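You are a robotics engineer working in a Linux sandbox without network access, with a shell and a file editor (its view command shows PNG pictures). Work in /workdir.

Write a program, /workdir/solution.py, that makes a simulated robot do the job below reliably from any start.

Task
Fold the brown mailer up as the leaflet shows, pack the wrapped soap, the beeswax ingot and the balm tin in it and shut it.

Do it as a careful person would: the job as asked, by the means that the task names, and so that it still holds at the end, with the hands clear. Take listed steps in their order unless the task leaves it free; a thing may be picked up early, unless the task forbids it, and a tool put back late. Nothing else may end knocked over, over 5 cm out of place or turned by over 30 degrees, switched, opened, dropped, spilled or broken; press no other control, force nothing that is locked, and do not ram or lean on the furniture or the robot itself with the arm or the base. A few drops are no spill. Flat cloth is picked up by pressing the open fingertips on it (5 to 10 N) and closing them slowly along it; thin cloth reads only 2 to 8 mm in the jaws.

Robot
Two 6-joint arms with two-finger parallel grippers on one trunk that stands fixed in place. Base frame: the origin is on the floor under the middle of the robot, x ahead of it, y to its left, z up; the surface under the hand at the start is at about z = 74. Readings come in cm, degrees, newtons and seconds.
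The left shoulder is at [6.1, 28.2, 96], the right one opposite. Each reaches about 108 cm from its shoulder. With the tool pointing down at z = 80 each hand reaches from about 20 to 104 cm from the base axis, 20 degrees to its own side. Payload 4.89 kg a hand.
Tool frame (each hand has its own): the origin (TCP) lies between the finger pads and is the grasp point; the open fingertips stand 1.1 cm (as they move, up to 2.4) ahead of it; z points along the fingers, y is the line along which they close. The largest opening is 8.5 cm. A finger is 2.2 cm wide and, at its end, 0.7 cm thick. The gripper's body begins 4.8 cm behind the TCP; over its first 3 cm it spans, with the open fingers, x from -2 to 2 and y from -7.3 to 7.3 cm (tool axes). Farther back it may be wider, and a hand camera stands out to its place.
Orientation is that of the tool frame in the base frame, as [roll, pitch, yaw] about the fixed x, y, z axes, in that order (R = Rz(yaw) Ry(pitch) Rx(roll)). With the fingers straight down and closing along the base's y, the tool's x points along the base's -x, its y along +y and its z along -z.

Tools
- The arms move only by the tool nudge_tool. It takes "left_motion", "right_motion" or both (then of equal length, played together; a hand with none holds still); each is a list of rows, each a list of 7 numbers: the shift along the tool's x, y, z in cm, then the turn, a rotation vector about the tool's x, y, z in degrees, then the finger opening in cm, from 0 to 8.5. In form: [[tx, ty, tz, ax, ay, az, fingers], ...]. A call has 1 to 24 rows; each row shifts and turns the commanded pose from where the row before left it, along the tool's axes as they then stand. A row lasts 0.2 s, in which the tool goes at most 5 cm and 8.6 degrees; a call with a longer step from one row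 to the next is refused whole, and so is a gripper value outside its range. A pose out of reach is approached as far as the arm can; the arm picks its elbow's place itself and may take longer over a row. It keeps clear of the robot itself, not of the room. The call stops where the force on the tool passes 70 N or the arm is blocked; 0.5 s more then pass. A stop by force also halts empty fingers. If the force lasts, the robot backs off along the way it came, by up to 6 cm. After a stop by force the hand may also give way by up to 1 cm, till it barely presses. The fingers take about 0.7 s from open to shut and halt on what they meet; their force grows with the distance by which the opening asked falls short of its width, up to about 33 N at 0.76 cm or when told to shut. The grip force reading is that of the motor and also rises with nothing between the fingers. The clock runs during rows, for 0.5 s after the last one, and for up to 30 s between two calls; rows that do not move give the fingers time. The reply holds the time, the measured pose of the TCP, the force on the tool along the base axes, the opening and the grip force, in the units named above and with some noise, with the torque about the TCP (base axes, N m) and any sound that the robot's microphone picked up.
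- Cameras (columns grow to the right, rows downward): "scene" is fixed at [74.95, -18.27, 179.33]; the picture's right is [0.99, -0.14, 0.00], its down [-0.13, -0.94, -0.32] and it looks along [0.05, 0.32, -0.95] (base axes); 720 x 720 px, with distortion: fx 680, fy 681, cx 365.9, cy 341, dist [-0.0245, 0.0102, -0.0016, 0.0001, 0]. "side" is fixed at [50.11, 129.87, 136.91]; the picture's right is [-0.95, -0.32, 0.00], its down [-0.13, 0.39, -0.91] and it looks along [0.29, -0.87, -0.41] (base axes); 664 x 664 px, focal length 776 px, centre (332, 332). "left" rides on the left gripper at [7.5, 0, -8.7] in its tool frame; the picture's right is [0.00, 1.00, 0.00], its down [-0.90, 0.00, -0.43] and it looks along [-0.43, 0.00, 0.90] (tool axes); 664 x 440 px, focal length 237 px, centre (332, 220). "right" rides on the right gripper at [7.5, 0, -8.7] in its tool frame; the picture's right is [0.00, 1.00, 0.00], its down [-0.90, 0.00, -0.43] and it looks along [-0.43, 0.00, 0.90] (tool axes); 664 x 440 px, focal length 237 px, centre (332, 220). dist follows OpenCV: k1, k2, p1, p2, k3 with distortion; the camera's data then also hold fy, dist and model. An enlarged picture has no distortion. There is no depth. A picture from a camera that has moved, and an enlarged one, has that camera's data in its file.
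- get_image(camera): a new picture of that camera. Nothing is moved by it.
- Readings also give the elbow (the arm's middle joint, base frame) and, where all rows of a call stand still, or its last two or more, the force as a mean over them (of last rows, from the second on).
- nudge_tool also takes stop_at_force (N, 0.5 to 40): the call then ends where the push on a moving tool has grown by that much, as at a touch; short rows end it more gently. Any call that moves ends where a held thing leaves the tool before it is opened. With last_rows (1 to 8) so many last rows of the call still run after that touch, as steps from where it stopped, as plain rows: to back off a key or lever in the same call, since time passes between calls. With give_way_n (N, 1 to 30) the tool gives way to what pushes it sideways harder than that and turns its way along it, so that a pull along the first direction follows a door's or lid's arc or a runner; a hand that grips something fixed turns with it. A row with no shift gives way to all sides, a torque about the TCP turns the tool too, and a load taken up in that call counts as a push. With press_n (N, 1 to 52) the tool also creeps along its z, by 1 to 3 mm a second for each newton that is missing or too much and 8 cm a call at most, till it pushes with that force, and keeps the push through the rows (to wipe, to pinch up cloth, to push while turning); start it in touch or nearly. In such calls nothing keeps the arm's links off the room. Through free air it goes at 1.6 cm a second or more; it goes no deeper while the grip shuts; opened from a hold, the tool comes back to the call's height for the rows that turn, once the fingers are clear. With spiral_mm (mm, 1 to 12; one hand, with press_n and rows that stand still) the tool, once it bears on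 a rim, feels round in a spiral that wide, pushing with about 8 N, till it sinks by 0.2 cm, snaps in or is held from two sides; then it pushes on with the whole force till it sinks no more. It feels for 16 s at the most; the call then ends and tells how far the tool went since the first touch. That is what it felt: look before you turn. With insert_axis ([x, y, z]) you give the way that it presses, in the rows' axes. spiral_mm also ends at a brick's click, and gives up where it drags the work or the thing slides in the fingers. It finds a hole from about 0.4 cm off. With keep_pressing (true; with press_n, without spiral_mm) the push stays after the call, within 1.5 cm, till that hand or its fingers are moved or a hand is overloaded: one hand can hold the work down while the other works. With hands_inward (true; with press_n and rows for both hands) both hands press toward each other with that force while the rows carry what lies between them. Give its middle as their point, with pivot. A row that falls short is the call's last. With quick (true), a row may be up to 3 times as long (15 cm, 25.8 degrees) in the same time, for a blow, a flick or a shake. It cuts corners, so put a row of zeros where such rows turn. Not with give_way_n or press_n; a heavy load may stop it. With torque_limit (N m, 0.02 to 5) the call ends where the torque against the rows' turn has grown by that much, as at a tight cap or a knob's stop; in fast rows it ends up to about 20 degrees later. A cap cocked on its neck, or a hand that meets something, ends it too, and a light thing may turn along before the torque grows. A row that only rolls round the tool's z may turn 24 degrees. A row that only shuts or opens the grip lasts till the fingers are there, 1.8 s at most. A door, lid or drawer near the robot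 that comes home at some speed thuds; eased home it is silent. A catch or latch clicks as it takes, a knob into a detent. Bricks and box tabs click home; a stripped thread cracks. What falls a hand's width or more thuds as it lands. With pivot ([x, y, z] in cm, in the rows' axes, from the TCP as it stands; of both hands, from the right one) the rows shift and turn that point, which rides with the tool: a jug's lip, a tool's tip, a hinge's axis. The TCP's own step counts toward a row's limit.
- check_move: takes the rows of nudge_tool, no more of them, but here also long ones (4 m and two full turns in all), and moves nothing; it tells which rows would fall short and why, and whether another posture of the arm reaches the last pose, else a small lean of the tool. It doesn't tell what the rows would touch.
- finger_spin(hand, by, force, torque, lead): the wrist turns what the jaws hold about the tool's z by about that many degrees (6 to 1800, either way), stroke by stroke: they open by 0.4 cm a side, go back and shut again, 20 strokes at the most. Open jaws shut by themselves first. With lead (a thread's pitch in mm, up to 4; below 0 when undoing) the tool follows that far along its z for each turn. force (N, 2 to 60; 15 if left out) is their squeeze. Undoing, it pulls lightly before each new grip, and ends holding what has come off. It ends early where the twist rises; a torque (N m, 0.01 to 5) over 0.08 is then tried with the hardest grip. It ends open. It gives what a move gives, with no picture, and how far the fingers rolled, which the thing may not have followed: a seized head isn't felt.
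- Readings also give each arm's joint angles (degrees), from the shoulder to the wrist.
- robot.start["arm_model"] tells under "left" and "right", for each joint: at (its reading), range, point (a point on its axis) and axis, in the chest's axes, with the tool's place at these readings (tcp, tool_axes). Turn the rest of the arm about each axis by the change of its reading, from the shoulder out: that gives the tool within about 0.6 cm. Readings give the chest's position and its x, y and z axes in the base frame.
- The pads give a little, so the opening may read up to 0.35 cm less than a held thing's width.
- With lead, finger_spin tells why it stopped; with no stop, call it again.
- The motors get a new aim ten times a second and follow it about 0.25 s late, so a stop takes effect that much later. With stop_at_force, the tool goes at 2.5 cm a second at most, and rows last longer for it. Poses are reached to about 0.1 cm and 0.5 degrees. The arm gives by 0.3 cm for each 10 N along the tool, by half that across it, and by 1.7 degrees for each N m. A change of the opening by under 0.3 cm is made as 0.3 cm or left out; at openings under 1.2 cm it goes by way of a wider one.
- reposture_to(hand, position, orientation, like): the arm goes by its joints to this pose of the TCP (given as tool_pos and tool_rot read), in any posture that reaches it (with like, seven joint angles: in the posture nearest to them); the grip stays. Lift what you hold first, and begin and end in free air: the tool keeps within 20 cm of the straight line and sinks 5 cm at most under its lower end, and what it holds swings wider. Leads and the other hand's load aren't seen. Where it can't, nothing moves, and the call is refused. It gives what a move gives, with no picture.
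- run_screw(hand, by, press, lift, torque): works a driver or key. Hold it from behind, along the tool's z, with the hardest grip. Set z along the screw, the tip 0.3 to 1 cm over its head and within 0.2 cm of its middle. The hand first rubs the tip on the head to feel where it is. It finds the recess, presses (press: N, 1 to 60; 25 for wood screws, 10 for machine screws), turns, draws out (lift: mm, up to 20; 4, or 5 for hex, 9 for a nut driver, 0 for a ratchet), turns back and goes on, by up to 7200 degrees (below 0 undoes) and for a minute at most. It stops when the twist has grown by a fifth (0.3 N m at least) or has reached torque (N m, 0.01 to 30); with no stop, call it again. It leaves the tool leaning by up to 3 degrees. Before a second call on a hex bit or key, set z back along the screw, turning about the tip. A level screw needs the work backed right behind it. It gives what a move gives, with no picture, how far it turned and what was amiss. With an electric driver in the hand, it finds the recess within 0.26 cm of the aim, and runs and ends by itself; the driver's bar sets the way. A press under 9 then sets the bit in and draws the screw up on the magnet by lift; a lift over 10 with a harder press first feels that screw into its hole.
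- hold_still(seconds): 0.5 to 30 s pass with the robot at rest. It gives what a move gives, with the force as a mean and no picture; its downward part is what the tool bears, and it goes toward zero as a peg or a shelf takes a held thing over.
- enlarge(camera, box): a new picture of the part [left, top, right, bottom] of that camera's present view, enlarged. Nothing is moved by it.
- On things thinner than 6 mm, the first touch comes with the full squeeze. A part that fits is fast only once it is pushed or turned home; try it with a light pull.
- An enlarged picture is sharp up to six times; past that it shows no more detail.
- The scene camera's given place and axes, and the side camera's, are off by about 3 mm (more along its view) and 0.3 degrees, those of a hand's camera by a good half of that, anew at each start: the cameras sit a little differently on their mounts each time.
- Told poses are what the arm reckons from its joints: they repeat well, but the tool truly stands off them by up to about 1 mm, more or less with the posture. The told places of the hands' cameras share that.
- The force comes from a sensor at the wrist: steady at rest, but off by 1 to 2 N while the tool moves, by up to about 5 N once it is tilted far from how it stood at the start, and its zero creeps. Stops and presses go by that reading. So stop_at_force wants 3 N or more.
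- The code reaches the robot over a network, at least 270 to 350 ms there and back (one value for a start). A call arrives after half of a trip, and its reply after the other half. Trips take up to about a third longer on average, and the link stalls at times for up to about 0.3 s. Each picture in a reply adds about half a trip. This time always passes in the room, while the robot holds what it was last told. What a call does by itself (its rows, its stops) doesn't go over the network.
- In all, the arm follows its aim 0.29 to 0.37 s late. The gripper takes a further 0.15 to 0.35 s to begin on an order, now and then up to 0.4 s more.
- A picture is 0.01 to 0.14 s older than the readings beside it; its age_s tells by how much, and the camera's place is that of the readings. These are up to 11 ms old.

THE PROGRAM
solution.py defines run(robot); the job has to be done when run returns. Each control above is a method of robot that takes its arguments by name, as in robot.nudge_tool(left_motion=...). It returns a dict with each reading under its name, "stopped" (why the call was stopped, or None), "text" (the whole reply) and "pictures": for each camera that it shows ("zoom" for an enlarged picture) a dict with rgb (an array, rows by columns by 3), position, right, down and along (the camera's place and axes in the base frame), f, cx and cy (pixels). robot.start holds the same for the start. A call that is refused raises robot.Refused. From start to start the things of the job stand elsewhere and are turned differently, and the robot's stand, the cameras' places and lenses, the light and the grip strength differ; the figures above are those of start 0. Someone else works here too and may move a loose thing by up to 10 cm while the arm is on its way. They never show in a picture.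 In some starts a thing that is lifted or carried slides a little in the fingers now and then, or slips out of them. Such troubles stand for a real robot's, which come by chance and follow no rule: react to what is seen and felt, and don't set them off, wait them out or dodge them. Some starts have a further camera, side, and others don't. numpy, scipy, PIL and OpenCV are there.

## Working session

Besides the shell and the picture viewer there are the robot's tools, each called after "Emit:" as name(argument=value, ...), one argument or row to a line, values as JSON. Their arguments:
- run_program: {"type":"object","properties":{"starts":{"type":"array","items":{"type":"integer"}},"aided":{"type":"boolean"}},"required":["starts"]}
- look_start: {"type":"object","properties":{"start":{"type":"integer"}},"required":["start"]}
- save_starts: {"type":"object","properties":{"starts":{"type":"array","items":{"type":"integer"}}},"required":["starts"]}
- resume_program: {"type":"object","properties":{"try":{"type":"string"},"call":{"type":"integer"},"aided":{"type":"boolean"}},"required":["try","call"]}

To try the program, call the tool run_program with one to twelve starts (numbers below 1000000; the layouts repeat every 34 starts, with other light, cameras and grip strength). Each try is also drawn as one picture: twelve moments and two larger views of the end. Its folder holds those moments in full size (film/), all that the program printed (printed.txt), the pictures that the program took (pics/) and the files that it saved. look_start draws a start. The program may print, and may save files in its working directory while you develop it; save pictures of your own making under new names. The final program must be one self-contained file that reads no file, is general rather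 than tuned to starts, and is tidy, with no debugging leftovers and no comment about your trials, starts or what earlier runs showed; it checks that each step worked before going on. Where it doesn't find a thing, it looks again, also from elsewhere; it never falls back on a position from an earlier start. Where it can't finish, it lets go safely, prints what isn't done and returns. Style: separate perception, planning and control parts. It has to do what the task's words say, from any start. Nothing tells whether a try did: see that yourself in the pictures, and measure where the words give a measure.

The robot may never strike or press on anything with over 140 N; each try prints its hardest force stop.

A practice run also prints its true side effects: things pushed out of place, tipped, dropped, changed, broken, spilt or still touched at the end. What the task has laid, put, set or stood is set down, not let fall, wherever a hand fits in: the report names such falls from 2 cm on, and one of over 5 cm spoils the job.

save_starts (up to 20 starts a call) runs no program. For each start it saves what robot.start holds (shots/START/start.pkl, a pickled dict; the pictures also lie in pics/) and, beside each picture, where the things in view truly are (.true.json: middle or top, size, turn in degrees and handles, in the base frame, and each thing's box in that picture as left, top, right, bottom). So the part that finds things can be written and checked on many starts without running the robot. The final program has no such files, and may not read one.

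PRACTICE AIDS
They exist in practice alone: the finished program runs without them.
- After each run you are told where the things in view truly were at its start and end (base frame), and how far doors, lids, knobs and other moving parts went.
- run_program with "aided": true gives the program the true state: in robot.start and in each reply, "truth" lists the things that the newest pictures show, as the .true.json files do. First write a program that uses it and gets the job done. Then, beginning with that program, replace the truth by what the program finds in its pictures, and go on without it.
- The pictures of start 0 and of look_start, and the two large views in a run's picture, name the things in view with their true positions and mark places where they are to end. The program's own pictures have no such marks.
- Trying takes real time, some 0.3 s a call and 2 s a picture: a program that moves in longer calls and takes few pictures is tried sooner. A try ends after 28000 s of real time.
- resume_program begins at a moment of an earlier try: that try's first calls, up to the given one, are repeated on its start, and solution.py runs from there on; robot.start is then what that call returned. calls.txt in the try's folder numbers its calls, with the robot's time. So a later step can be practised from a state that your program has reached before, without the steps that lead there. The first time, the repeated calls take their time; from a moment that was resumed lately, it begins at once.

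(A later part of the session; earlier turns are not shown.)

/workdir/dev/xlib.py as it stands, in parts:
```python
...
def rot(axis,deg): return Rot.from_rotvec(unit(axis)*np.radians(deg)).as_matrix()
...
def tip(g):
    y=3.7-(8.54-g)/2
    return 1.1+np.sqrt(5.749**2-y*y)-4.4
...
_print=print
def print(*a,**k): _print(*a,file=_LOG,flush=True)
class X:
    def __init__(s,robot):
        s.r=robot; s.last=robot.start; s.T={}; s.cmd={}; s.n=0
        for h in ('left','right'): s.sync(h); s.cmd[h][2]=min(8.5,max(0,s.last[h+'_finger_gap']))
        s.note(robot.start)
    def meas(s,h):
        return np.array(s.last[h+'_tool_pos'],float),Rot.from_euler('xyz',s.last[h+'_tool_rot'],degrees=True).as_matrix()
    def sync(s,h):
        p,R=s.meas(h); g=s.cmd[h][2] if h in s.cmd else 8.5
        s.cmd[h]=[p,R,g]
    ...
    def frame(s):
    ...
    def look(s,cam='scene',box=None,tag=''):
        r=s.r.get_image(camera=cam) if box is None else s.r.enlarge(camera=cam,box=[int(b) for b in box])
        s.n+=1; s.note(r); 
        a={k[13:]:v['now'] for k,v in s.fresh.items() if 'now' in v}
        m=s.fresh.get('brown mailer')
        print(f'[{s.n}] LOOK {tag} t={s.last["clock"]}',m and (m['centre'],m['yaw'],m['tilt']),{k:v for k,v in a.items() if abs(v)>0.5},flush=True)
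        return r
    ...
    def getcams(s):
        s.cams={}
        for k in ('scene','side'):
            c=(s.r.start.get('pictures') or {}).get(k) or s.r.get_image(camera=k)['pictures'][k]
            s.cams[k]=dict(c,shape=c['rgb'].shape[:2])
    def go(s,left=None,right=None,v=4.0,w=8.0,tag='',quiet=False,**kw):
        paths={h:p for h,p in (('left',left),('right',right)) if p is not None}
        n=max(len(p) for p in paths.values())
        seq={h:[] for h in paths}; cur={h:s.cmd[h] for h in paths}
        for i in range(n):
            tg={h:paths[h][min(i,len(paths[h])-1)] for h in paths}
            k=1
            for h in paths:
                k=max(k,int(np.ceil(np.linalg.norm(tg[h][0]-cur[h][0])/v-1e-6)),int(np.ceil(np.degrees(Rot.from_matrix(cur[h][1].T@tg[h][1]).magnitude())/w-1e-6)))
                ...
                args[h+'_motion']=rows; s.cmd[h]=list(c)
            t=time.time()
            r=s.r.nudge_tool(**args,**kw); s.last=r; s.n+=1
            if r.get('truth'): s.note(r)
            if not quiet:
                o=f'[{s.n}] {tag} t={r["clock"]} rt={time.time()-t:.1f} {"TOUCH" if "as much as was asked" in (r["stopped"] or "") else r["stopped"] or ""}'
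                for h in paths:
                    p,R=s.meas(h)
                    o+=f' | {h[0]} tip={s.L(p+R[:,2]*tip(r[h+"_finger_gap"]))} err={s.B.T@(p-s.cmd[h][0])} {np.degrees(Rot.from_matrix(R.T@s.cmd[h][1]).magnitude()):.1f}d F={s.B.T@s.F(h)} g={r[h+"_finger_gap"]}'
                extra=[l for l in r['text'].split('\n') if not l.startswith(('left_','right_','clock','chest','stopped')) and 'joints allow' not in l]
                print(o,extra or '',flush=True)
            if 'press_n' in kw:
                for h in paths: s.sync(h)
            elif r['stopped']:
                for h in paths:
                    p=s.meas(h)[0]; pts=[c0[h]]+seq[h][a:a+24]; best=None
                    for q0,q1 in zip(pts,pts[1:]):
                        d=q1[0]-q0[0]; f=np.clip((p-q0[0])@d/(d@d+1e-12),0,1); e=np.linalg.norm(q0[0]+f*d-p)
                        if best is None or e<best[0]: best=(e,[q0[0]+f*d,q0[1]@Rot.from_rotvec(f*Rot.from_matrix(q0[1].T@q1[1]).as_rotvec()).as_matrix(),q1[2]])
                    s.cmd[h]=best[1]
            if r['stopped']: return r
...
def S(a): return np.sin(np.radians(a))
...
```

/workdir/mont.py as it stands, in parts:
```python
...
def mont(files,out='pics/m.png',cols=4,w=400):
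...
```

```bash
cd /workdir; cat runs/008_start33/printed.txt | tail -20; cat > kin.py <<'EOF'
import numpy as np, pickle
from scipy.spatial.transform import Rotation as Rot
np.set_printoptions(precision=1, suppress=True, linewidth=200)
def rotm(a,deg):
    a=np.asarray(a,float); t=np.radians(deg); K=np.array([[0,-a[2],a[1]],[a[2],0,-a[0]],[-a[1],a[0],0]])
    return np.eye(3)+np.sin(t)*K+(1-np.cos(t))*K@K
class Arm:
    def __init__(s,start,h):
        m=start['arm_model'][h]; k=[0,1,3,4,5,6]
        C=np.array(start['chest axes'],float).T; o=np.array(start['chest position'],float)
        s.at=np.array(m['at'])[k]; s.ax=[C@np.array(m['axis'][i])/np.linalg.norm(m['axis'][i]) for i in k]; s.pt=[o+C@m['point'][i] for i in k]
        s.tcp=o+C@m['tcp']; s.R=C@np.array(m['tool_axes']).T; s.rng=np.array(m['range'])[k]
        u,_,vt=np.linalg.svd(s.R); s.R=u@vt
    def fk(s,q):
        R=np.eye(3); t=np.zeros(3); P=[];A=[]
        for a,p,d in zip(s.ax,s.pt,q-s.at):
            P.append(R@p+t); A.append(R@a)
            Q=rotm(a,d); t=t+R@(p-Q@p); R=R@Q
        return R@s.tcp+t,R@s.R,np.array(P),np.array(A)
    def ik(s,p,Rt,q,it=60):
        q=np.array(q,float)
        for _ in range(it):
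            x,R,P,A=s.fk(q); e=np.r_[p-x,20*Rot.from_matrix(Rt@R.T).as_rotvec()]
            if np.linalg.norm(e)<0.01: break
            J=np.vstack([np.cross(A,x-P).T,20*A.T]); d=J.T@np.linalg.solve(J@J.T+0.5*np.eye(6),e)
            d=np.degrees(d); q+=d*min(1,12/np.abs(d).max())
        return q,np.linalg.norm(e)
def load(n): return pickle.load(open(f'/workdir/shots/{n}/start.pkl','rb'))
EOF
cat > /tmp/t.py <<'EOF'
import sys; sys.path.insert(0,'/workdir')
from kin import *
def unit(v): v=np.array(v,float); return v/np.linalg.norm(v)
def axes(z,y):
    z=unit(z); y=np.asarray(y,float); y=unit(y-z*(y@z)); return np.column_stack([np.cross(y,z),y,z])
st=load(33); A=Arm(st,'right'); q=A.at
print(q, st['right_tool_rot'])
p0=np.array([48,-5,95.]);R0=axes([0,0,-1],[0,1,0])
q,e=A.ik(p0,R0,q); print(q,e)
B=rotm([0,0,1],-93.07); o=np.array([63.88,28.64,74])
RR=B@axes([0,1,-1],[-1,0,0]); p1=o+B@[4,-20,10]-RR[:,2]*2.42
p2=o+B@[4,-17,-2]-RR[:,2]*2.42
for f in np.linspace(0,1,9):
    R=R0@Rot.from_rotvec(f*Rot.from_matrix(R0.T@RR).as_rotvec()).as_matrix(); p=p0+f*(p1-p0)
    q,e=A.ik(p,R,q); x,_,P,_=A.fk(q); print(q,round(e,2),p,'elbow',P[2],'w1',P[3],'w2',P[4])
q,e=A.ik(p2,RR,q); x,_,P,_=A.fk(q); print(q,round(e,2),p2,'elbow',P[2],'w1',P[3],'w2',P[4])
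EOF
python3 /tmp/t.py
```

```text
[ 1.6 15.1 84.7 99.7 90.   1.7] [180.0, 0.0, 180.0]
[ 27.5  13.1 104.6 117.7  90.   27.5] 0.0015438825628259077
[ 27.5  13.1 104.6 117.7  90.   27.5] 0.0 [48. -5. 95.] elbow [ 14.2 -36.9 137.4] w1 [ 45.  -20.9 119.2] w2 [ 39.1  -9.6 119.2]
[ 32.8  15.1 105.4 125.2  93.2  33. ] 0.0 [47.2 -1.1 93.8] elbow [ 15.  -35.4 137. ] w1 [ 43.4 -17.2 117.1] w2 [ 36.5  -6.5 117.1]
[ 37.9  18.  105.3 132.   97.2  38.1] 0.0 [46.5  2.7 92.7] elbow [ 15.9 -33.4 136.4] w1 [ 41.8 -13.2 114.9] w2 [ 34.   -3.2 114.9]
[ 43.   21.6 104.2 137.9 101.9  42.8] 0.0 [45.7  6.6 91.5] elbow [ 17.  -30.8 135.5] w1 [ 40.2  -9.2 112.6] w2 [ 31.6   0.1 112.6]
[ 47.8  25.8 102.1 142.8 107.1  47.1] 0.0 [45.  10.4 90.4] elbow [ 17.9 -27.8 134.3] w1 [ 38.7  -4.9 110.1] w2 [ 29.2   3.6 110.1]
[ 52.4  30.5  99.1 146.8 112.7  50.8] 0.0 [44.2 14.3 89.2] elbow [ 18.6 -24.5 132.6] w1 [ 37.1  -0.6 107.6] w2 [ 27.    7.2 107.6]
[ 56.6  35.7  95.1 149.7 118.5  54. ] 0.0 [43.5 18.1 88. ] elbow [ 19.1 -20.9 130.5] w1 [ 35.4   3.8 104.9] w2 [ 24.8  10.8 104.9]
[ 60.4  41.2  90.  151.6 124.5  56.7] 0.0 [42.7 22.  86.9] elbow [ 19.2 -17.3 128. ] w1 [ 33.8   8.3 102.1] w2 [ 22.8  14.6 102.1]
[ 63.8  47.1  83.9 152.5 130.6  58.9] 0.0 [42.  25.8 85.7] elbow [ 19.1 -13.8 124.9] w1 [32.2 12.8 99.2] w2 [20.8 18.4 99.2]
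[ 61.6  60.   80.9 164.  129.7  56.2] 0.0 [45.  25.6 73.7] elbow [ 22.9  -9.3 117.3] w1 [34.7 12.4 86.9] w2 [23.5 18.5 86.9]
```

View /workdir/runs/008_start33/film.png

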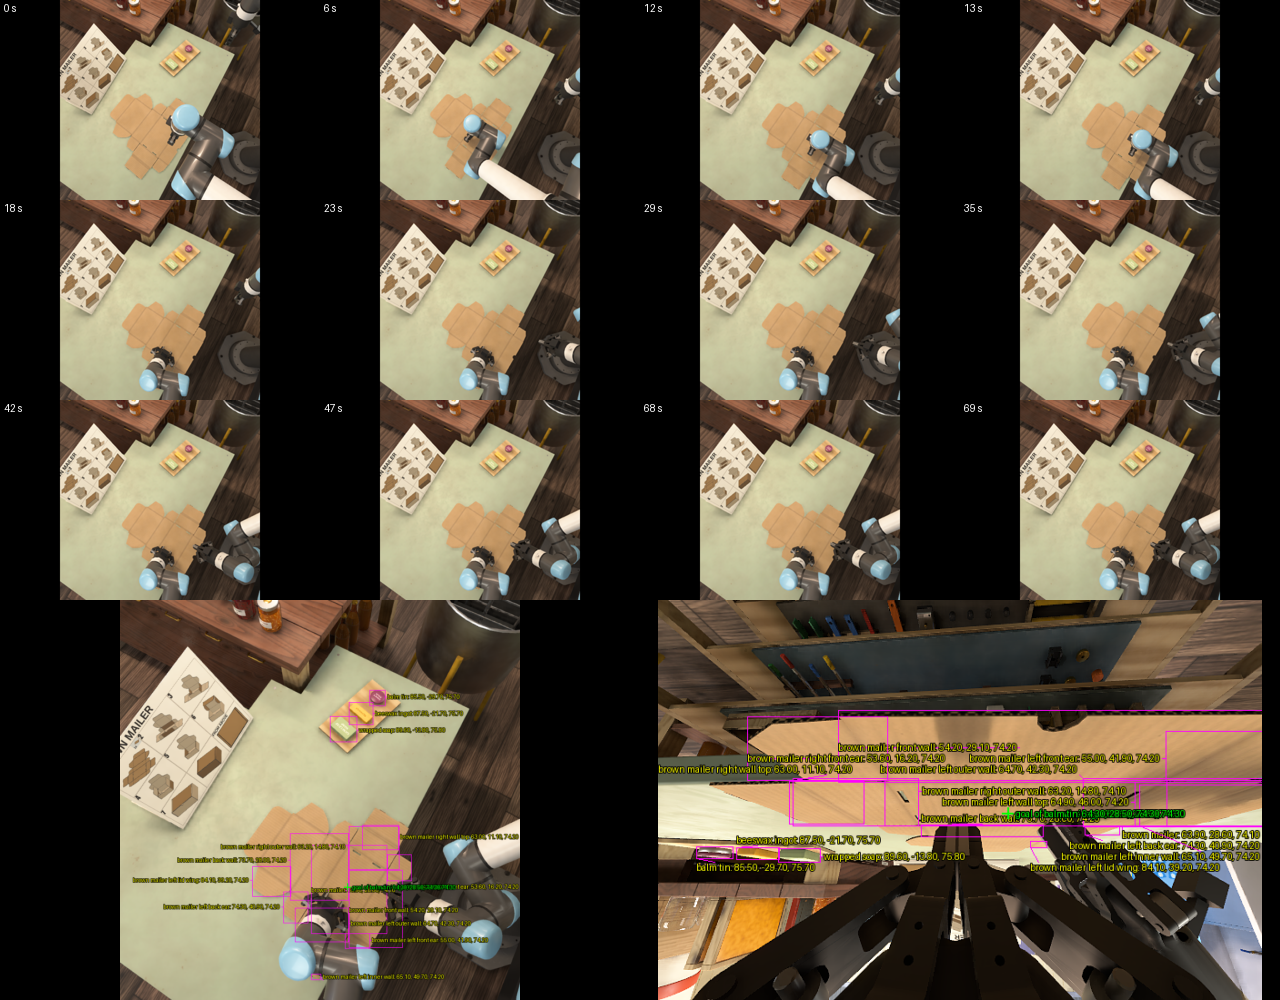

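```bash
cd /workdir; cat ortho.py; cat mont.py; python3 -c "
import json,numpy as np
for n in range(34):
  for cam in ('scene','side'):
    c=json.load(open(f'shots/{n}/pics/000_{cam}.json'))
    d=np.array([0,0,120])-c['position']; z=d@c['along']
    x=c['f']*(d@c['right'])/z+c['cx']; y=c['f']*(d@c['down'])/z+c['cy']
    if z>0 and -20<x<2*c['cx']+20 and -50<y<2*c['cy']: print(n,cam,round(x),round(y),c['position'])
"
```

```text
import json,numpy as np,cv2,sys
def load(p):
    c=json.load(open(p[:-4]+'.json')); c['rgb']=cv2.imread(p)[:,:,::-1]; return c
def proj(c,P):
    d=P-np.array(c['position']); z=d@np.array(c['along']); x=d@np.array(c['right'])/z; y=d@np.array(c['down'])/z
    if 'dist' in c:
        k1,k2,p1,p2,k3=c['dist']; r=x*x+y*y; s=1+r*(k1+r*(k2+r*k3))
        x,y=x*s+2*p1*x*y+p2*(r+2*x*x), y*s+p1*(r+2*y*y)+2*p2*x*y
    return np.stack([c['f']*x+c['cx'],c.get('fy',c['f'])*y+c['cy']],-1)
def ortho(c,o,yaw,ur,vr,s,z=74.3):
    u,v=np.meshgrid(np.arange(ur[0],ur[1],1/s),np.arange(vr[1],vr[0],-1/s))
    a=np.radians(yaw)
    P=np.stack([o[0]+u*np.cos(a)-v*np.sin(a),o[1]+u*np.sin(a)+v*np.cos(a),u*0+z],-1)
    q=proj(c,P).astype(np.float32)-0.5
    return cv2.remap(np.ascontiguousarray(c['rgb']),q[...,0],q[...,1],cv2.INTER_CUBIC)
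if __name__=='__main__':
    c=load('runs/003_start3/pics/008_zoom.png')
    s=36
    im=ortho(c,[74.1,25.7],-57,(-2,26),(-15,33),s).copy()
    for k in range(-2,27):
        x=int((k+2)*s); cv2.line(im,(x,0),(x,im.shape[0]),(0,0,255) if k%5==0 else (150,150,200),1); cv2.putText(im,str(k),(x+2,12),0,0.4,(0,0,0))
    for k in range(-15,34):
        y=int((33-k)*s); cv2.line(im,(0,y),(im.shape[1],y),(0,0,255) if k%5==0 else (150,150,200),1); cv2.putText(im,str(k),(2,y-2),0,0.4,(0,0,0))
    cv2.imwrite('pics/ortho.png',im[:,:,::-1])
import sys,glob
from PIL import Image,ImageDraw
def mont(files,out='pics/m.png',cols=4,w=400):
    ims=[Image.open(f).convert('RGB') for f in files]
    cols=min(cols,len(ims)); rows=(len(ims)+cols-1)//cols
    h=max(int(i.height*w/i.width) for i in ims)
    W=Image.new('RGB',(cols*w,rows*h))
    for k,(i,f) in enumerate(zip(ims,files)):
        i=i.resize((w,int(i.height*w/i.width)),Image.LANCZOS); ImageDraw.Draw(i).text((3,3),f.split('/')[-1][:-4],fill=(255,0,0))
        W.paste(i,((k%cols)*w,(k//cols)*h))
    W.save(out)
if __name__=='__main__':
    run=sorted(glob.glob(f'runs/{sys.argv[1]}*'))[-1]
    fs=[f for f in sorted(glob.glob(run+'/pics/*.png')) if '/000_' not in f]
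    sel=sys.argv[2] if len(sys.argv)>2 else ':'
    if ':' in sel: fs=eval(f'fs[{sel}]')
    else: fs=[fs[int(i)] for i in sel.split(',')]
    print(run,[f.split('/')[-1][:-4] for f in fs])
    mont(fs,cols=int(sys.argv[3]) if len(sys.argv)>3 else 4,w=int(sys.argv[4]) if len(sys.argv)>4 else 400)
```

```bash
cd /workdir/dev; cat > e6.py <<'EOF'
def run(robot):
    x=X(robot); x.getcams(); x.frame()
    R=axes([0,0,-1],[0,1,0])
    x.go(right=[[np.array([70,-20,105.]),R,8.5],[np.array([70,-15,105.]),rot([0,0,1],-80)@R,8.5],[np.array([70,-15,105.]),rot([0,0,1],-160)@R,8.5],[np.array([58,-10,110.]),rot([0,1,0],55)@rot([0,0,1],-160)@R,8.5]],tag='look')
    print(x.last['right_joint angles'],x.last['text'])
    x.look('right')
EOF
cat xlib.py e6.py > ../solution.py
```

```text
(no output)
```

Emit:
run_program(
  starts=[33],
  aided=true,
)

```text
start 33: the program ran to its end; ended at 8 s after 3 calls; force stops 0; side effects: none; picture: runs/009_start33/film.png
truly, at the start (base frame, cm): brown mailer middle [73.3, 28.8, 74.1], turned -97.0 degrees; wrapped soap middle [89.6, -13.8, 75.8], turned -15.0 degrees; brown mailer inside top [73.7, 28.8, 74.3], turned -97.0 degrees; beeswax ingot middle [87.5, -21.7, 75.7], turned -15.0 degrees; balm tin middle [85.5, -29.7, 75.7], turned -15.0 degrees; brown mailer front wall middle [63.6, 30.0, 74.1], turned to 0.0 degrees (shut 90.0, open 0.0); brown mailer right front ear middle [62.2, 17.2, 74.1], turned to -0.0 degrees (shut 90.0, open 0.0); brown mailer right outer wall middle [71.7, 15.2, 74.1], turned to 0.0 degrees (shut 90.0, open 0.0); brown mailer right wall top middle [71.3, 11.5, 74.1], turned to 0.0 degrees (shut 90.0, open 0.0); brown mailer back wall middle [83.0, 27.7, 74.1], turned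 to -0.0 degrees (shut 90.0, open 0.0); brown mailer right inner wall middle [70.8, 7.8, 74.1], turned to 0.0 degrees (shut 90.0, open 0.0); brown mailer left front ear middle [65.2, 42.8, 74.1], turned to -0.0 degrees (shut 90.0, open 0.0); brown mailer right back ear middle [81.4, 14.9, 74.1], turned to 0.0 degrees (shut 90.0, open 0.0); brown mailer left outer wall middle [74.9, 42.5, 74.1], turned to 0.0 degrees (shut 90.0, open 0.0); brown mailer left wall top middle [75.3, 46.2, 74.1], turned to 0.0 degrees (shut 90.0, open 0.0); brown mailer left back ear middle [84.4, 40.5, 74.1], turned to 0.0 degrees (shut 90.0, open 0.0)
truly, at the end (base frame, cm): brown mailer middle [73.3, 28.8, 74.1], turned -97.0 degrees; wrapped soap middle [89.6, -13.8, 75.8], turned -15.0 degrees; brown mailer inside top [73.7, 28.8, 74.3], turned -97.0 degrees; beeswax ingot middle [87.5, -21.7, 75.7], turned -15.0 degrees; balm tin middle [85.5, -29.7, 75.7], turned -15.0 degrees; brown mailer front wall middle [63.6, 30.0, 74.1], turned to 0.0 degrees (shut 90.0, open 0.0); brown mailer right front ear middle [62.2, 17.2, 74.1], turned to -0.0 degrees (shut 90.0, open 0.0); brown mailer right outer wall middle [71.7, 15.2, 74.1], turned to 0.0 degrees (shut 90.0, open 0.0); brown mailer right wall top middle [71.3, 11.5, 74.1], turned to 0.0 degrees (shut 90.0, open 0.0); brown mailer back wall middle [83.0, 27.7, 74.1], turned to -0.0 degrees (shut 90.0, open 0.0); brown mailer right inner wall middle [70.8, 7.8, 74.1], turned to 0.0 degrees (shut 90.0, open 0.0); brown mailer left front ear middle [65.2, 42.8, 74.1], turned to -0.0 degrees (shut 90.0, open 0.0); brown mailer right back ear middle [81.4, 14.9, 74.1], turned to 0.0 degrees (shut 90.0, open 0.0); brown mailer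 left outer wall middle [74.9, 42.5, 74.1], turned to 0.0 degrees (shut 90.0, open 0.0); brown mailer left wall top middle [75.3, 46.2, 74.1], turned to 0.0 degrees (shut 90.0, open 0.0); brown mailer left back ear middle [84.4, 40.5, 74.1], turned to 0.0 degrees (shut 90.0, open 0.0)
truly, parts that move: brown mailer front wall turns from 90 (shut) to 0 (open) degrees: 0 at the start, 0 to 0 on the way, 0 at the end; brown mailer right front ear turns from 90 (shut) to 0 (open) degrees: -0 at the start, -0 to -0 on the way, -0 at the end; brown mailer right outer wall turns from 90 (shut) to 0 (open) degrees: 0 at the start, 0 to 0 on the way, 0 at the end; brown mailer right wall top turns from 90 (shut) to 0 (open) degrees: 0 at the start, 0 to 0 on the way, 0 at the end; brown mailer back wall turns from 90 (shut) to 0 (open) degrees: -0 at the start, -0 to -0 on the way, -0 at the end; brown mailer right inner wall turns from 90 (shut) to 0 (open) degrees: 0 at the start, 0 to 0 on the way, 0 at the end; brown mailer left front ear turns from 90 (shut) to 0 (open) degrees: -0 at the start, -0 to -0 on the way, -0 at the end; brown mailer right back ear turns from 90 (shut) to 0 (open) degrees: 0 at the start, 0 to 0 on the way, 0 at the end
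```

```bash
cd /workdir; ./lg 009 40 300; ls runs/009*/pics; python3 mont.py 009 : 1 1300
```

```text
/workdir/runs/009_start33
frame [73.28 28.84 74. ] -96.69
[1] look t=5.7 | r tip=[43.4 -0.07 30.64] err=[-0.03 0.01 0.03] 0.4d F=[-0.89 0.7 -0.3 ] g=8.51 
[2] look t=7.8 | r tip=[ 40.41 -11.56 35.39] err=[-0.05 -0.01 0.03] 0.2d F=[-1.38 -0.26 -0.3 ] g=8.51 
[14.2, 52.4, 0.0, 22.6, 21.0, 78.3, 168.1] clock: 7.8
left_tool_pos: [66.37, 24.92, 100.4]
left_tool_rot: [-180.0, 0.1, 179.9]
left_contact_force: [0.4, -0.2, -0.3]
left_ft_torque: [0.04, 0.06, 0.0]
left_finger_gap: 8.51
left_gripper_force: 0.0
left_joint angles: [3.5, 19.0, 0.0, 88.2, 107.3, 90.0, 3.4]
left_elbow: [19.7, 40.5, 136.19]
right_tool_pos: [58.0, -9.95, 110.03]
right_tool_rot: [-153.9, 50.1, 32.5]
right_contact_force: [-0.1, 1.4, -0.3]
right_ft_torque: [0.02, 0.06, 0.17]
right_finger_gap: 8.51
right_gripper_force: 0.1
right_joint angles: [14.2, 52.4, 0.0, 22.6, 21.0, 78.3, 168.1]
right_elbow: [38.49, -33.02, 121.9]
right joints allow a turn about the tool's z of: [0.0, -340.0]
chest position: [0.01, -0.02, 96.0]
chest axes: [[1.0, 0.0, -0.0001], [0.0, 1.0, 0.0], [0.0001, 0.0, 1.0]]
[3] LOOK t=7.8 ([73.3, 28.8, 74.1], -97.0, 0) {}
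000_left.json
000_left.png
000_right.json
000_right.png
000_scene.json
000_scene.png
000_side.json
000_side.png
004_right.json
004_right.png
runs/009_start33 ['004_right']
```

View /workdir/pics/m.png

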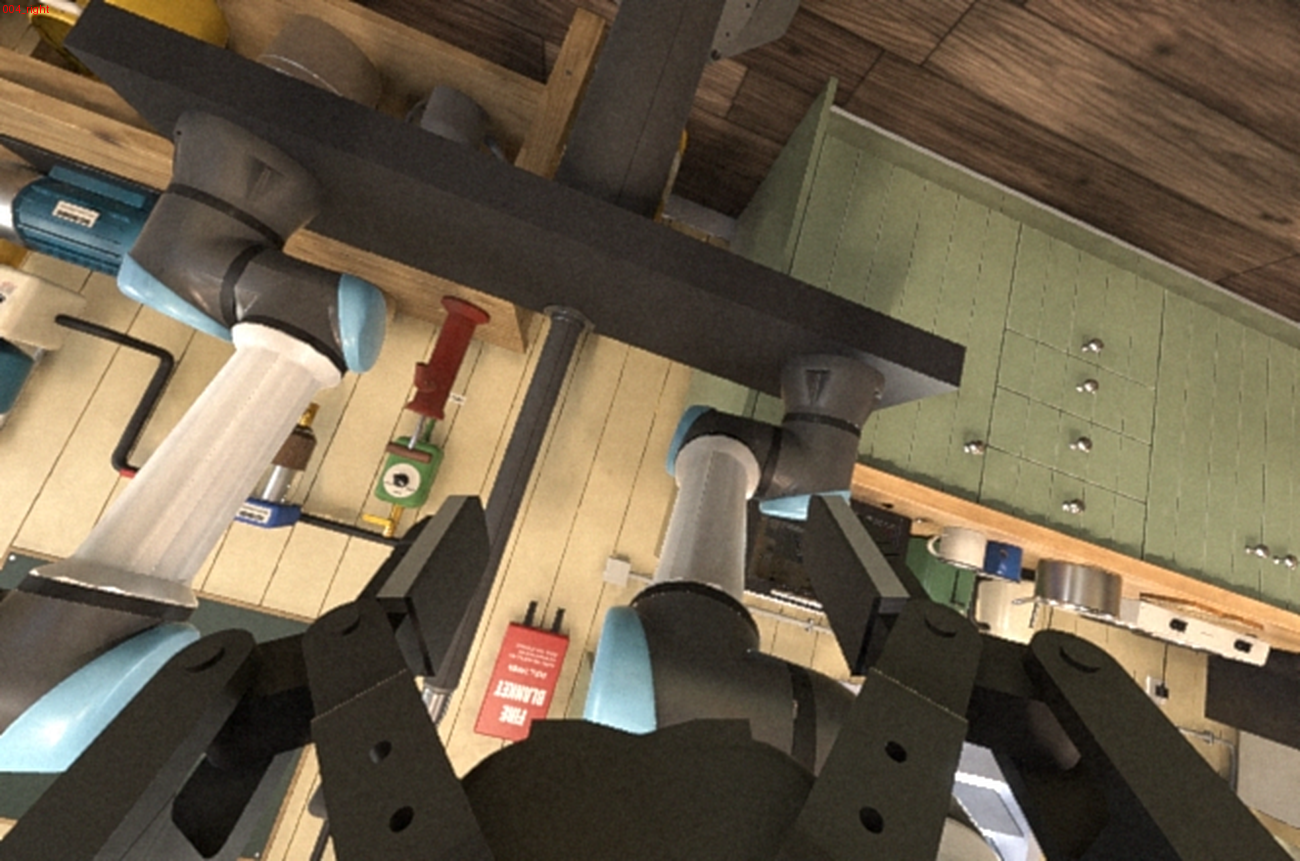

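```bash
cd /workdir; cat > /tmp/t.py <<'EOF'
import json,numpy as np
np.set_printoptions(precision=1,suppress=True)
c=json.load(open('runs/009_start33/pics/004_right.json')); k=1300/664
def ray(x,y): return np.array(c['along'])+np.array(c['right'])*(x/k-c['cx'])/c['f']+np.array(c['down'])*(y/k-c['cy'])/c['f']
p=np.array(c['position'])
def atz(x,y,z): d=ray(x,y); return p+d*(z-p[2])/d[2]
def atx(x,y,X): d=ray(x,y); return p+d*(X-p[0])/d[0]
for n,q in dict(polebase=(568,320),l=(545,315),r=(590,325),c1=(65,45),c2=(962,385),c3=(875,408),c4=(175,135)).items(): print(n,atz(*q,79.75))
X=atz(568,320,79.75)[0]
for q in ((435,700),(420,695),(450,705),(500,500),(320,810)): print(q,atx(*q,X))
EOF
python3 /tmp/t.py
```

```text
polebase [-10.2   0.3  79.8]
l [-11.8   4.5  79.8]
r [-8.9 -3.6 79.8]
c1 [15.8 55.2 79.8]
c2 [ 17.5 -54.1  79.8]
c3 [  0.1 -54.   79.8]
c4 [ 4.6 52.9 79.8]
(435, 700) [-10.2   0.1 143.4]
(420, 695) [-10.2   2.4 143.2]
(450, 705) [-10.2  -2.3 143.7]
(500, 500) [-10.2   0.9 112.6]
(320, 810) [-10.2   9.9 160.3]
```

```bash
cd /workdir; cat > /tmp/t.py <<'EOF'
import sys; sys.path.insert(0,'/workdir')
from kin import *
def unit(v): v=np.array(v,float); return v/np.linalg.norm(v)
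def axes(z,y):
    z=unit(z); y=np.asarray(y,float); y=unit(y-z*(y@z)); return np.column_stack([np.cross(y,z),y,z])
st=load(33); A=Arm(st,'right'); q=A.at
R0=axes([0,0,-1],[0,1,0])
B=rotm([0,0,1],-93.07); o=np.array([63.88,28.64,74])
RR=B@axes([0,1,-1],[-1,0,0])
for t,e in (([12.53,-18.23,12.34],12.8),([11.03,-17.09,9.74],11.2),([9.64,-15.28,7.9],9.1),([8.8,-13.95,6.43],8),([4.72,-9.24,3.44],2),([4.78,-9.35,2.91],2),([4.87,-7.45,4.08],1.9)):
    rv=Rot.from_matrix(RR.T@R0).as_rotvec(); R=RR@Rot.from_rotvec(unit(rv)*np.radians(e)).as_matrix()
    p=o+B@t-R[:,2]*2.42
    q,e=A.ik(p,R,q); x,_,P,Ax=A.fk(q); print(q,round(e,2),p,'sh',P[1],'upper end',P[2]+Ax[2]*13.1,'cap',P[2]+Ax[2]*20,'w1',P[3],'w2',P[4])
EOF
python3 /tmp/t.py; python3 -c "
from mont import mont
mont(['runs/008_start33/film/08_42s.png','runs/008_start33/pics/000_side.png'],cols=2,w=700)"
```

```text
[ 55.5  34.3  96.1 148.8 116.9  53.2] 0.0 [43.7 17.2 88.4] sh [ -5.4 -34.2  96. ] upper end [  8.2 -14.4 131.1] cap [  2.5 -10.5 131.1] w1 [ 35.9   2.7 105.7] w2 [ 25.4   9.9 105.7]
[ 55.8  38.9  93.8 151.9 118.3  53.1] 0.0 [44.9 18.6 85.8] sh [ -5.4 -34.3  96. ] upper end [  9.6 -12.2 129.1] cap [  3.9  -8.3 129.1] w1 [ 36.6   4.3 102.5] w2 [ 26.1  11.4 102.5]
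[ 55.7  43.1  90.8 154.6 120.   52.5] 0.0 [46.7 19.9 83.9] sh [ -5.4 -34.2  96. ] upper end [ 11.  -10.3 127.1] cap [  5.3  -6.4 127.1] w1 [37.7  5.7 99.9] w2 [27.2 12.9 99.9]
[ 55.4  46.   88.6 156.3 120.8  51.8] 0.0 [48.  20.7 82.4] sh [ -5.4 -34.2  96. ] upper end [ 12.   -9.  125.5] cap [  6.3  -5.1 125.5] w1 [38.6  6.5 98. ] w2 [28.2 13.7 98. ]
[ 55.4  56.3  77.5 159.8 125.5  49.8] 0.01 [52.8 24.5 79.2] sh [ -5.3 -34.2  96. ] upper end [ 14.7  -5.1 119.6] cap [  9.1  -1.2 119.6] w1 [41.6 10.8 92.5] w2 [31.2 18.  92.5]
[ 55.4  56.7  77.6 160.3 125.5  49.9] 0.0 [52.6 24.5 78.7] sh [ -5.4 -34.2  96. ] upper end [ 14.8  -5.  119.4] cap [  9.1  -1.  119.4] w1 [41.5 10.7 92. ] w2 [31.  17.9 92. ]
[ 54.1  56.4  76.2 159.5 125.   48.4] 0.0 [54.5 24.3 79.8] sh [ -5.2 -33.9  96. ] upper end [ 15.6  -5.2 119.5] cap [ 10.   -1.2 119.5] w1 [43.1 10.5 93. ] w2 [32.8 17.9 93. ]
```

```bash
cd /workdir/dev; python3 - <<'EOF'
s=open('xlib.py').read()
s=s.replace("""            if 'press_n' in kw:
                for h in paths: s.sync(h)""","""            if 'leant' in r['text'] or 'out of reach' in r['text'] or (r['stopped'] and 'as much as was asked' not in r['stopped'] and not ok):
                print('ABORT',r['text']); s.look(tag='abort'); s.look('side'); raise Abort()
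            if 'press_n' in kw:
                for h in paths: s.sync(h)""")
s=s.replace("tag='',quiet=False,**kw","tag='',quiet=False,ok=False,**kw")
s=s.replace("class X:","class Abort(Exception): pass\nclass X:")
s=s.replace("""g={r[h+"_finger_gap"]}'""","""g={r[h+"_finger_gap"]} pan={r[h+"_joint angles"][0]:.0f}'""")
s+='''
def lean(az,tilt,roll=0):
    """hand leaning toward azimuth az (0=+u, 90=+v) by tilt; before leaning its camera points toward azimuth roll-90"""
    R0=rot([0,0,1],roll)@axes([0,0,-1],[-1,0,0])
    return rot([-S(az),C(az),0],tilt)@R0
def run(robot):
    try: main(X(robot))
    except Abort: _print('aborted')
'''
open('xlib.py','w').write(s)
EOF
cat > e7.py <<'EOF'
def main(x):
    x.getcams(); x.frame()
    Rw=axes([0,0,-1],[0,1,0])
    x.go(right=[[np.array([55,-30,100.]),Rw,8.5]],left=[[x.o+[0,0,15],Rw,8.5]])
    def P(p,R,g,z):
        dz=max(abs(R[2,0])*1.1+abs(R[2,1])*(g/2+.55),0)
        return [np.array([p[0],p[1],74+z+dz])-R[:,2]*tip(g),R,g]
    sg=1
    for n,v,g,tilt,turn in [(8,1,8.5,0,0),(25,1,8.5,0,0),(25,.3,8.5,0,0),(25,2.5,8.5,0,0),(15,1,0,0,0),(15,1,0,25,0),(15,1,8.5,25,0),(3,1,8.5,0,0),(15,1,8.5,0,15),(15,1,8.5,0,-15)]:
        o=x.o.copy(); y0=x.yaw; R=rot([0,1,0],-tilt)@Rw; d=np.array([0,7.*sg,0])*(turn>=0); sg=-sg
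        z=0.3-0.03*n
        x.go(left=[P(o,R,g,3)],quiet=True)
        x.go(left=[P(o,R,g,.6),P(o,R,g,z),P(o,R,g,z),P(o,R,g,z)],v=1,tag='press')
        x.go(left=[P(o+d,rot([0,0,1],turn)@R,g,z)],v=v,w=2,tag=f'drag n={n} v={v} g={g} tilt={tilt}')
        x.go(left=[P(o+d,rot([0,0,1],turn)@R,g,2),P(o+d,R,g,8)],quiet=True)
        x.look(); x.frame(); print('   MOVED',x.o-o,'of',d,round(x.yaw-y0,1),'of',turn)
EOF
cat xlib.py e7.py > ../solution.py
```

```text
(no output)
```

Emit:
run_program(
  starts=[33,5],
  aided=true,
)

```text
start 33: the program ran to its end; ended at 86 s after 51 calls; force stops 0; side effects: none; picture: runs/010_start33/film.png
truly, at the start (base frame, cm): brown mailer middle [73.3, 28.8, 74.1], turned -97.0 degrees; wrapped soap middle [89.6, -13.8, 75.8], turned -15.0 degrees; brown mailer inside top [73.7, 28.8, 74.3], turned -97.0 degrees; beeswax ingot middle [87.5, -21.7, 75.7], turned -15.0 degrees; balm tin middle [85.5, -29.7, 75.7], turned -15.0 degrees; brown mailer front wall middle [63.6, 30.0, 74.1], turned to 0.0 degrees (shut 90.0, open 0.0); brown mailer right front ear middle [62.2, 17.2, 74.1], turned to -0.0 degrees (shut 90.0, open 0.0); brown mailer right outer wall middle [71.7, 15.2, 74.1], turned to 0.0 degrees (shut 90.0, open 0.0); brown mailer right wall top middle [71.3, 11.5, 74.1], turned to 0.0 degrees (shut 90.0, open 0.0); brown mailer back wall middle [83.0, 27.7, 74.1], turned to -0.0 degrees (shut 90.0, open 0.0); brown mailer right inner wall middle [70.8, 7.8, 74.1], turned to 0.0 degrees (shut 90.0, open 0.0); brown mailer left front ear middle [65.2, 42.8, 74.1], turned to -0.0 degrees (shut 90.0, open 0.0); brown mailer right back ear middle [81.4, 14.9, 74.1], turned to 0.0 degrees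 (shut 90.0, open 0.0); brown mailer left outer wall middle [74.9, 42.5, 74.1], turned to 0.0 degrees (shut 90.0, open 0.0); brown mailer left wall top middle [75.3, 46.2, 74.1], turned to 0.0 degrees (shut 90.0, open 0.0); brown mailer left back ear middle [84.4, 40.5, 74.1], turned to 0.0 degrees (shut 90.0, open 0.0)
truly, at the end (base frame, cm): brown mailer middle [75.8, 32.8, 74.1], turned -95.0 degrees; wrapped soap middle [89.6, -13.8, 75.8], turned -15.0 degrees; brown mailer inside top [76.2, 32.8, 74.3], turned -95.0 degrees; beeswax ingot middle [87.5, -21.7, 75.7], turned -15.0 degrees; balm tin middle [85.5, -29.7, 75.7], turned -15.0 degrees; brown mailer front wall middle [66.1, 33.6, 74.2], turned to 0.2 degrees (shut 90.0, open 0.0); brown mailer back wall middle [85.6, 32.0, 74.2], turned to 0.0 degrees (shut 90.0, open 0.0); brown mailer right outer wall middle [74.6, 19.1, 74.2], turned to 0.0 degrees (shut 90.0, open 0.0); brown mailer left outer wall middle [77.0, 46.5, 74.2], turned to 0.0 degrees (shut 90.0, open 0.0); brown mailer right front ear middle [65.1, 20.8, 74.2], turned to 0.3 degrees (shut 90.0, open 0.0); brown mailer left front ear middle [67.2, 46.4, 74.2], turned to 0.2 degrees (shut 90.0, open 0.0); brown mailer right back ear middle [84.3, 19.2, 74.2], turned to 0.3 degrees (shut 90.0, open 0.0); brown mailer left back ear middle [86.5, 44.8, 74.2], turned to 0.4 degrees (shut 90.0, open 0.0); brown mailer right wall top middle [74.3, 15.4, 74.2], turned to -0.0 degrees (shut 90.0, open 0.0); brown mailer left wall top middle [77.3, 50.2, 74.2], turned to 0.1 degrees (shut 90.0, open 0.0); brown mailer lid middle [95.2, 31.2, 74.2], turned to -0.0 degrees (shut 90.0, open 0.0)
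truly, parts that move: brown mailer front wall turns from 90 (shut) to 0 (open) degrees: 0 at the start, 0 to 0.2 on the way, 0.2 at the end; brown mailer right front ear turns from 90 (shut) to 0 (open) degrees: -0 at the start, -0 to 0.3 on the way, 0.3 at the end; brown mailer right outer wall turns from 90 (shut) to 0 (open) degrees: 0 at the start, 0 to 0.1 on the way, 0 at the end; brown mailer right wall top turns from 90 (shut) to 0 (open) degrees: 0 at the start, -0.1 to 0 on the way, -0 at the end; brown mailer back wall turns from 90 (shut) to 0 (open) degrees: -0 at the start, -0 to -0 on the way, 0 at the end; brown mailer right inner wall turns from 90 (shut) to 0 (open) degrees: 0 at the start, -0.1 to 0 on the way, -0 at the end; brown mailer left front ear turns from 90 (shut) to 0 (open) degrees: -0 at the start, -0 to 0.2 on the way, 0.2 at the end; brown mailer right back ear turns from 90 (shut) to 0 (open) degrees: 0 at the start, 0 to 0.3 on the way, 0.3 at the end

start 5: the program ran to its end; ended at 89 s after 51 calls; force stops 0; side effects: none; picture: runs/010_start5/film.png
truly, at the start (base frame, cm): brown mailer middle [75.2, 28.6, 74.1], turned -84.0 degrees; wrapped soap middle [81.5, -13.9, 75.8], turned -75.0 degrees; brown mailer inside top [75.6, 28.6, 74.3], turned -84.0 degrees; beeswax ingot middle [73.6, -16.0, 75.7], turned -75.0 degrees; balm tin middle [65.7, -18.1, 75.7], turned -75.0 degrees; brown mailer left outer wall middle [73.9, 42.3, 74.1], turned to 0.0 degrees (shut 90.0, open 0.0); brown mailer left front ear middle [64.3, 40.5, 74.1], turned to -0.0 degrees (shut 90.0, open 0.0); brown mailer front wall middle [65.5, 27.6, 74.1], turned to 0.0 degrees (shut 90.0, open 0.0); brown mailer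 left wall top middle [73.5, 46.0, 74.1], turned to 0.0 degrees (shut 90.0, open 0.0); brown mailer left inner wall middle [73.1, 49.7, 74.1], turned to 0.0 degrees (shut 90.0, open 0.0); brown mailer left back ear middle [83.6, 42.3, 74.1], turned to 0.0 degrees (shut 90.0, open 0.0); brown mailer back wall middle [85.0, 29.5, 74.1], turned to -0.0 degrees (shut 90.0, open 0.0); order board middle [73.6, -16.0, 74.4], turned -75.0 degrees; brown mailer right front ear middle [66.8, 14.8, 74.1], turned to -0.0 degrees (shut 90.0, open 0.0); brown mailer right outer wall middle [76.5, 14.9, 74.1], turned to 0.0 degrees (shut 90.0, open 0.0); brown mailer left lid wing middle [93.5, 42.2, 74.1], turned to 0.0 degrees (shut 90.0, open 0.0)
truly, at the end (base frame, cm): brown mailer middle [77.9, 33.5, 74.1], turned -83.0 degrees; wrapped soap middle [81.5, -13.9, 75.8], turned -75.0 degrees; brown mailer inside top [78.3, 33.6, 74.3], turned -83.0 degrees; beeswax ingot middle [73.6, -16.0, 75.7], turned -75.0 degrees; balm tin middle [65.7, -18.1, 75.7], turned -75.0 degrees; brown mailer front wall middle [68.2, 32.4, 74.2], turned to 0.2 degrees (shut 90.0, open 0.0); brown mailer back wall middle [87.6, 34.7, 74.2], turned to 0.0 degrees (shut 90.0, open 0.0); brown mailer right outer wall middle [79.5, 19.9, 74.2], turned to 0.0 degrees (shut 90.0, open 0.0); brown mailer left outer wall middle [76.2, 47.2, 74.2], turned to 0.0 degrees (shut 90.0, open 0.0); brown mailer right back ear middle [89.0, 21.9, 74.2], turned to 0.3 degrees (shut 90.0, open 0.0); brown mailer right front ear middle [69.8, 19.6, 74.2], turned to 0.0 degrees (shut 90.0, open 0.0); brown mailer left back ear middle [85.9, 47.5, 74.2], turned to 0.3 degrees (shut 90.0, open 0.0); brown mailer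 left front ear middle [66.7, 45.1, 74.2], turned to 0.0 degrees (shut 90.0, open 0.0); brown mailer right wall top middle [80.0, 16.2, 74.2], turned to 0.0 degrees (shut 90.0, open 0.0); brown mailer left wall top middle [75.8, 50.9, 74.2], turned to 0.0 degrees (shut 90.0, open 0.0); brown mailer lid middle [97.2, 35.8, 74.2], turned to -0.0 degrees (shut 90.0, open 0.0)
truly, parts that move: brown mailer left outer wall turns from 90 (shut) to 0 (open) degrees: 0 at the start, 0 to 0.1 on the way, 0 at the end; brown mailer left front ear turns from 90 (shut) to 0 (open) degrees: -0 at the start, -0 to 0.1 on the way, 0 at the end; brown mailer front wall turns from 90 (shut) to 0 (open) degrees: 0 at the start, 0 to 0.2 on the way, 0.2 at the end; brown mailer left wall top turns from 90 (shut) to 0 (open) degrees: 0 at the start, 0 to 0.1 on the way, 0 at the end; brown mailer left inner wall turns from 90 (shut) to 0 (open) degrees: 0 at the start, 0 to 0 on the way, -0 at the end; brown mailer left back ear turns from 90 (shut) to 0 (open) degrees: 0 at the start, 0 to 0.3 on the way, 0.3 at the end; brown mailer back wall turns from 90 (shut) to 0 (open) degrees: -0 at the start, -0 to -0 on the way, 0 at the end; brown mailer right front ear turns from 90 (shut) to 0 (open) degrees: -0 at the start, -0 to 0.1 on the way, 0 at the end
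```

```bash
cd /workdir; for r in 010_start33 010_start5; do grep -E "press|drag|MOVED" runs/$r/log.txt | sed -e 's/rt=[0-9.]* *//' -e 's/err=.*d F/F/' | cut -c1-150; done
```

```text
[3] press t=5.3 | l tip=[-0.    0.    0.27] F=[-0.39 -0.95  5.9 ] g=8.51 pan=-0 
[4] drag n=8 v=1 g=8.5 tilt=0 t=7.6 | l tip=[-6.92 -0.81  0.29] F=[2.86 0.54 4.9 ] g=8.57 pan=-6 
   MOVED [0.2  2.84 0.  ] of [0. 7. 0.] -1.7 of 0
[8] press t=13.3 | l tip=[0.03 0.03 0.28] F=[ 0.05 -4.44 16.2 ] g=8.57 pan=-3 
[9] drag n=25 v=1 g=8.5 tilt=0 t=15.6 | l tip=[6.61 1.14 0.28] F=[-5.13 -2.88 17.3 ] g=8.65 pan=3 
   MOVED [ 0.28 -3.8   0.  ] of [ 0. -7.  0.] 2.0 of 0
[13] press t=21.3 | l tip=[-0.01  0.05  0.26] F=[ 0.23 -3.9  15.1 ] g=8.57 pan=1 
[14] drag n=25 v=0.3 g=8.5 tilt=0 t=27.0 | l tip=[-6.78 -0.64  0.24] F=[ 4.63 -0.89 12.6 ] g=8.65 pan=-6 
   MOVED [0.22 3.58 0.  ] of [0. 7. 0.] -1.4 of 0
[18] press t=32.6 | l tip=[0.05 0.05 0.28] F=[ 0.12 -5.33 15.2 ] g=8.57 pan=-2 
[19] drag n=25 v=2.5 g=8.5 tilt=0 t=34.2 | l tip=[6.79 1.03 0.23] F=[-5.77 -1.39 13.4 ] g=8.68 pan=4 
   MOVED [ 0.24 -3.62  0.  ] of [ 0. -7.  0.] 2.1 of 0
[23] press t=40.3 | l tip=[ 0.01 -0.02  0.27] F=[-0.15 -2.53  8.9 ] g=0.0 pan=1 
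[24] drag n=15 v=1 g=0 tilt=0 t=42.6 | l tip=[-6.84 -0.61  0.27] F=[ 4.18 -0.59  9.3 ] g=0.0 pan=-5 
   MOVED [0.34 3.2  0.  ] of [0. 7. 0.] -1.2 of 0
[28] press t=48.5 | l tip=[0.01 0.06 0.75] F=[1.6 0.9 9.8] g=0.0 pan=-2 
[29] drag n=15 v=1 g=0 tilt=25 t=50.8 | l tip=[6.83 0.85 0.73] F=[-3.35 -0.61 11.9 ] g=0.0 pan=4 
   MOVED [ 0.48 -4.04  0.  ] of [ 0. -7.  0.] 2.2 of 0
[33] press t=56.9 | l tip=[ 0.01 -0.    0.75] F=[ 0.62 -0.25 10.3 ] g=8.57 pan=2 
[34] drag n=15 v=1 g=8.5 tilt=25 t=59.2 | l tip=[-6.79 -0.52  0.72] F=[ 4.73 -0.22  9.1 ] g=8.65 pan=-5 
   MOVED [0.1 4.  0. ] of [0. 7. 0.] -2.8 of 0
[38] press t=65.0 | l tip=[0.03 0.02 0.28] F=[-0.53  0.23  3.2 ] g=8.51 pan=-2 
[39] drag n=3 v=1 g=8.5 tilt=0 t=67.4 | l tip=[6.99 0.97 0.31] F=[-1.59 -0.21  2.8 ] g=8.57 pan=4 
   MOVED [ 0.04 -1.86  0.  ] of [ 0. -7.  0.] 1.5 of 0
[43] press t=72.8 | l tip=[0.02 0.02 0.28] F=[-0.47 -3.17 10.9 ] g=8.57 pan=-0 
[44] drag n=15 v=1 g=8.5 tilt=0 t=75.4 | l tip=[-6.77 -0.66  0.28] F=[3.71 0.09 8.1 ] g=8.65 pan=-6 
   MOVED [0.62 3.66 0.  ] of [0. 7. 0.] 1.5 of 15
[48] press t=81.0 | l tip=[0.07 0.05 0.28] F=[ 0.31 -2.68 10.6 ] g=8.57 pan=-3 
[49] drag n=15 v=1 g=8.5 tilt=0 t=83.6 | l tip=[0.06 0.13 0.29] F=[0.9  1.27 8.5 ] g=8.57 pan=-4 
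   MOVED [0. 0. 0.] of [ 0. -0.  0.] -0.3 of -15
[3] press t=5.5 | l tip=[0.01 0.04 0.24] F=[-0.85 -1.53  4.7 ] g=8.52 pan=0 
[4] drag n=8 v=1 g=8.5 tilt=0 t=7.9 | l tip=[-6.99  0.66  0.27] F=[ 2.65 -0.66  4.5 ] g=8.56 pan=-6 
   MOVED [0.1  2.88 0.  ] of [0. 7. 0.] -1.6 of 0
[8] press t=13.9 | l tip=[-0.01 -0.03  0.27] F=[-0.   -4.41 15.9 ] g=8.56 pan=-2 
[9] drag n=25 v=1 g=8.5 tilt=0 t=16.3 | l tip=[ 6.74 -0.38  0.21] F=[-5.83 -0.3  11.7 ] g=8.64 pan=4 
   MOVED [ 0.3  -3.88  0.  ] of [ 0. -7.  0.] 1.6 of 0
[13] press t=22.2 | l tip=[ 0.03 -0.04  0.26] F=[-0.9  -4.13 14.6 ] g=8.56 pan=1 
[14] drag n=25 v=0.3 g=8.5 tilt=0 t=28.1 | l tip=[-6.67  0.72  0.19] F=[ 5.91 -1.27 12.7 ] g=8.64 pan=-5 
   MOVED [0.26 3.72 0.  ] of [0. 7. 0.] -1.4 of 0
[18] press t=34.0 | l tip=[ 0.04 -0.02  0.25] F=[-0.89 -5.35 14.6 ] g=8.56 pan=-2 
[19] drag n=25 v=2.5 g=8.5 tilt=0 t=35.6 | l tip=[ 6.8  -0.37  0.24] F=[-4.2  0.2 10.3] g=8.64 pan=4 
   MOVED [ 0.24 -3.9   0.  ] of [ 0. -7.  0.] 2.4 of 0
[23] press t=42.0 | l tip=[ 0.01 -0.07  0.24] F=[-0.63 -2.85  9.8 ] g=0.0 pan=1 
[24] drag n=15 v=1 g=0 tilt=0 t=44.5 | l tip=[-6.74  0.87  0.25] F=[ 3.51 -1.    8.1 ] g=0.0 pan=-5 
   MOVED [0.36 3.46 0.  ] of [0. 7. 0.] -1.7 of 0
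[28] press t=50.8 | l tip=[-0.02  0.    0.71] F=[-1.21 -1.3   8.9 ] g=0.0 pan=-2 
[29] drag n=15 v=1 g=0 tilt=25 t=53.2 | l tip=[ 6.85 -0.56  0.71] F=[-5.64 -1.43 10.9 ] g=0.0 pan=4 
   MOVED [ 0.42 -3.52  0.  ] of [ 0. -7.  0.] 1.9 of 0
[33] press t=59.1 | l tip=[ 0.01 -0.06  0.71] F=[-0.97 -1.4   9.3 ] g=8.56 pan=1 
[34] drag n=15 v=1 g=8.5 tilt=25 t=61.5 | l tip=[-6.78  0.77  0.71] F=[ 2.49 -1.1   8.3 ] g=8.64 pan=-6 
   MOVED [0.16 3.92 0.  ] of [0. 7. 0.] -3.0 of 0
[38] press t=67.6 | l tip=[-0.   -0.03  0.25] F=[ 0.49 -0.13  1.7 ] g=8.52 pan=-2 
[39] drag n=3 v=1 g=8.5 tilt=0 t=70.0 | l tip=[ 7.01 -0.5   0.27] F=[-1.69  0.21  2.8 ] g=8.52 pan=4 
   MOVED [ 0.12 -1.66  0.  ] of [ 0. -7.  0.] 1.0 of 0
[43] press t=75.8 | l tip=[-0.03 -0.01  0.25] F=[-0.22 -2.59  9.8 ] g=8.56 pan=-1 
[44] drag n=15 v=1 g=8.5 tilt=0 t=78.4 | l tip=[-6.81  0.58  0.24] F=[ 3.39 -1.49  7.5 ] g=8.6 pan=-6 
   MOVED [0.76 3.88 0.  ] of [0. 7. 0.] 2.5 of 15
[48] press t=84.2 | l tip=[ 0.02 -0.03  0.28] F=[-0.08 -2.21  9.2 ] g=8.56 pan=-4 
[49] drag n=15 v=1 g=8.5 tilt=0 t=86.8 | l tip=[0.11 0.09 0.29] F=[0.56 1.24 7.9 ] g=8.56 pan=-4 
   MOVED [-0.06  0.04  0.  ] of [ 0. -0.  0.] -0.3 of -15
```

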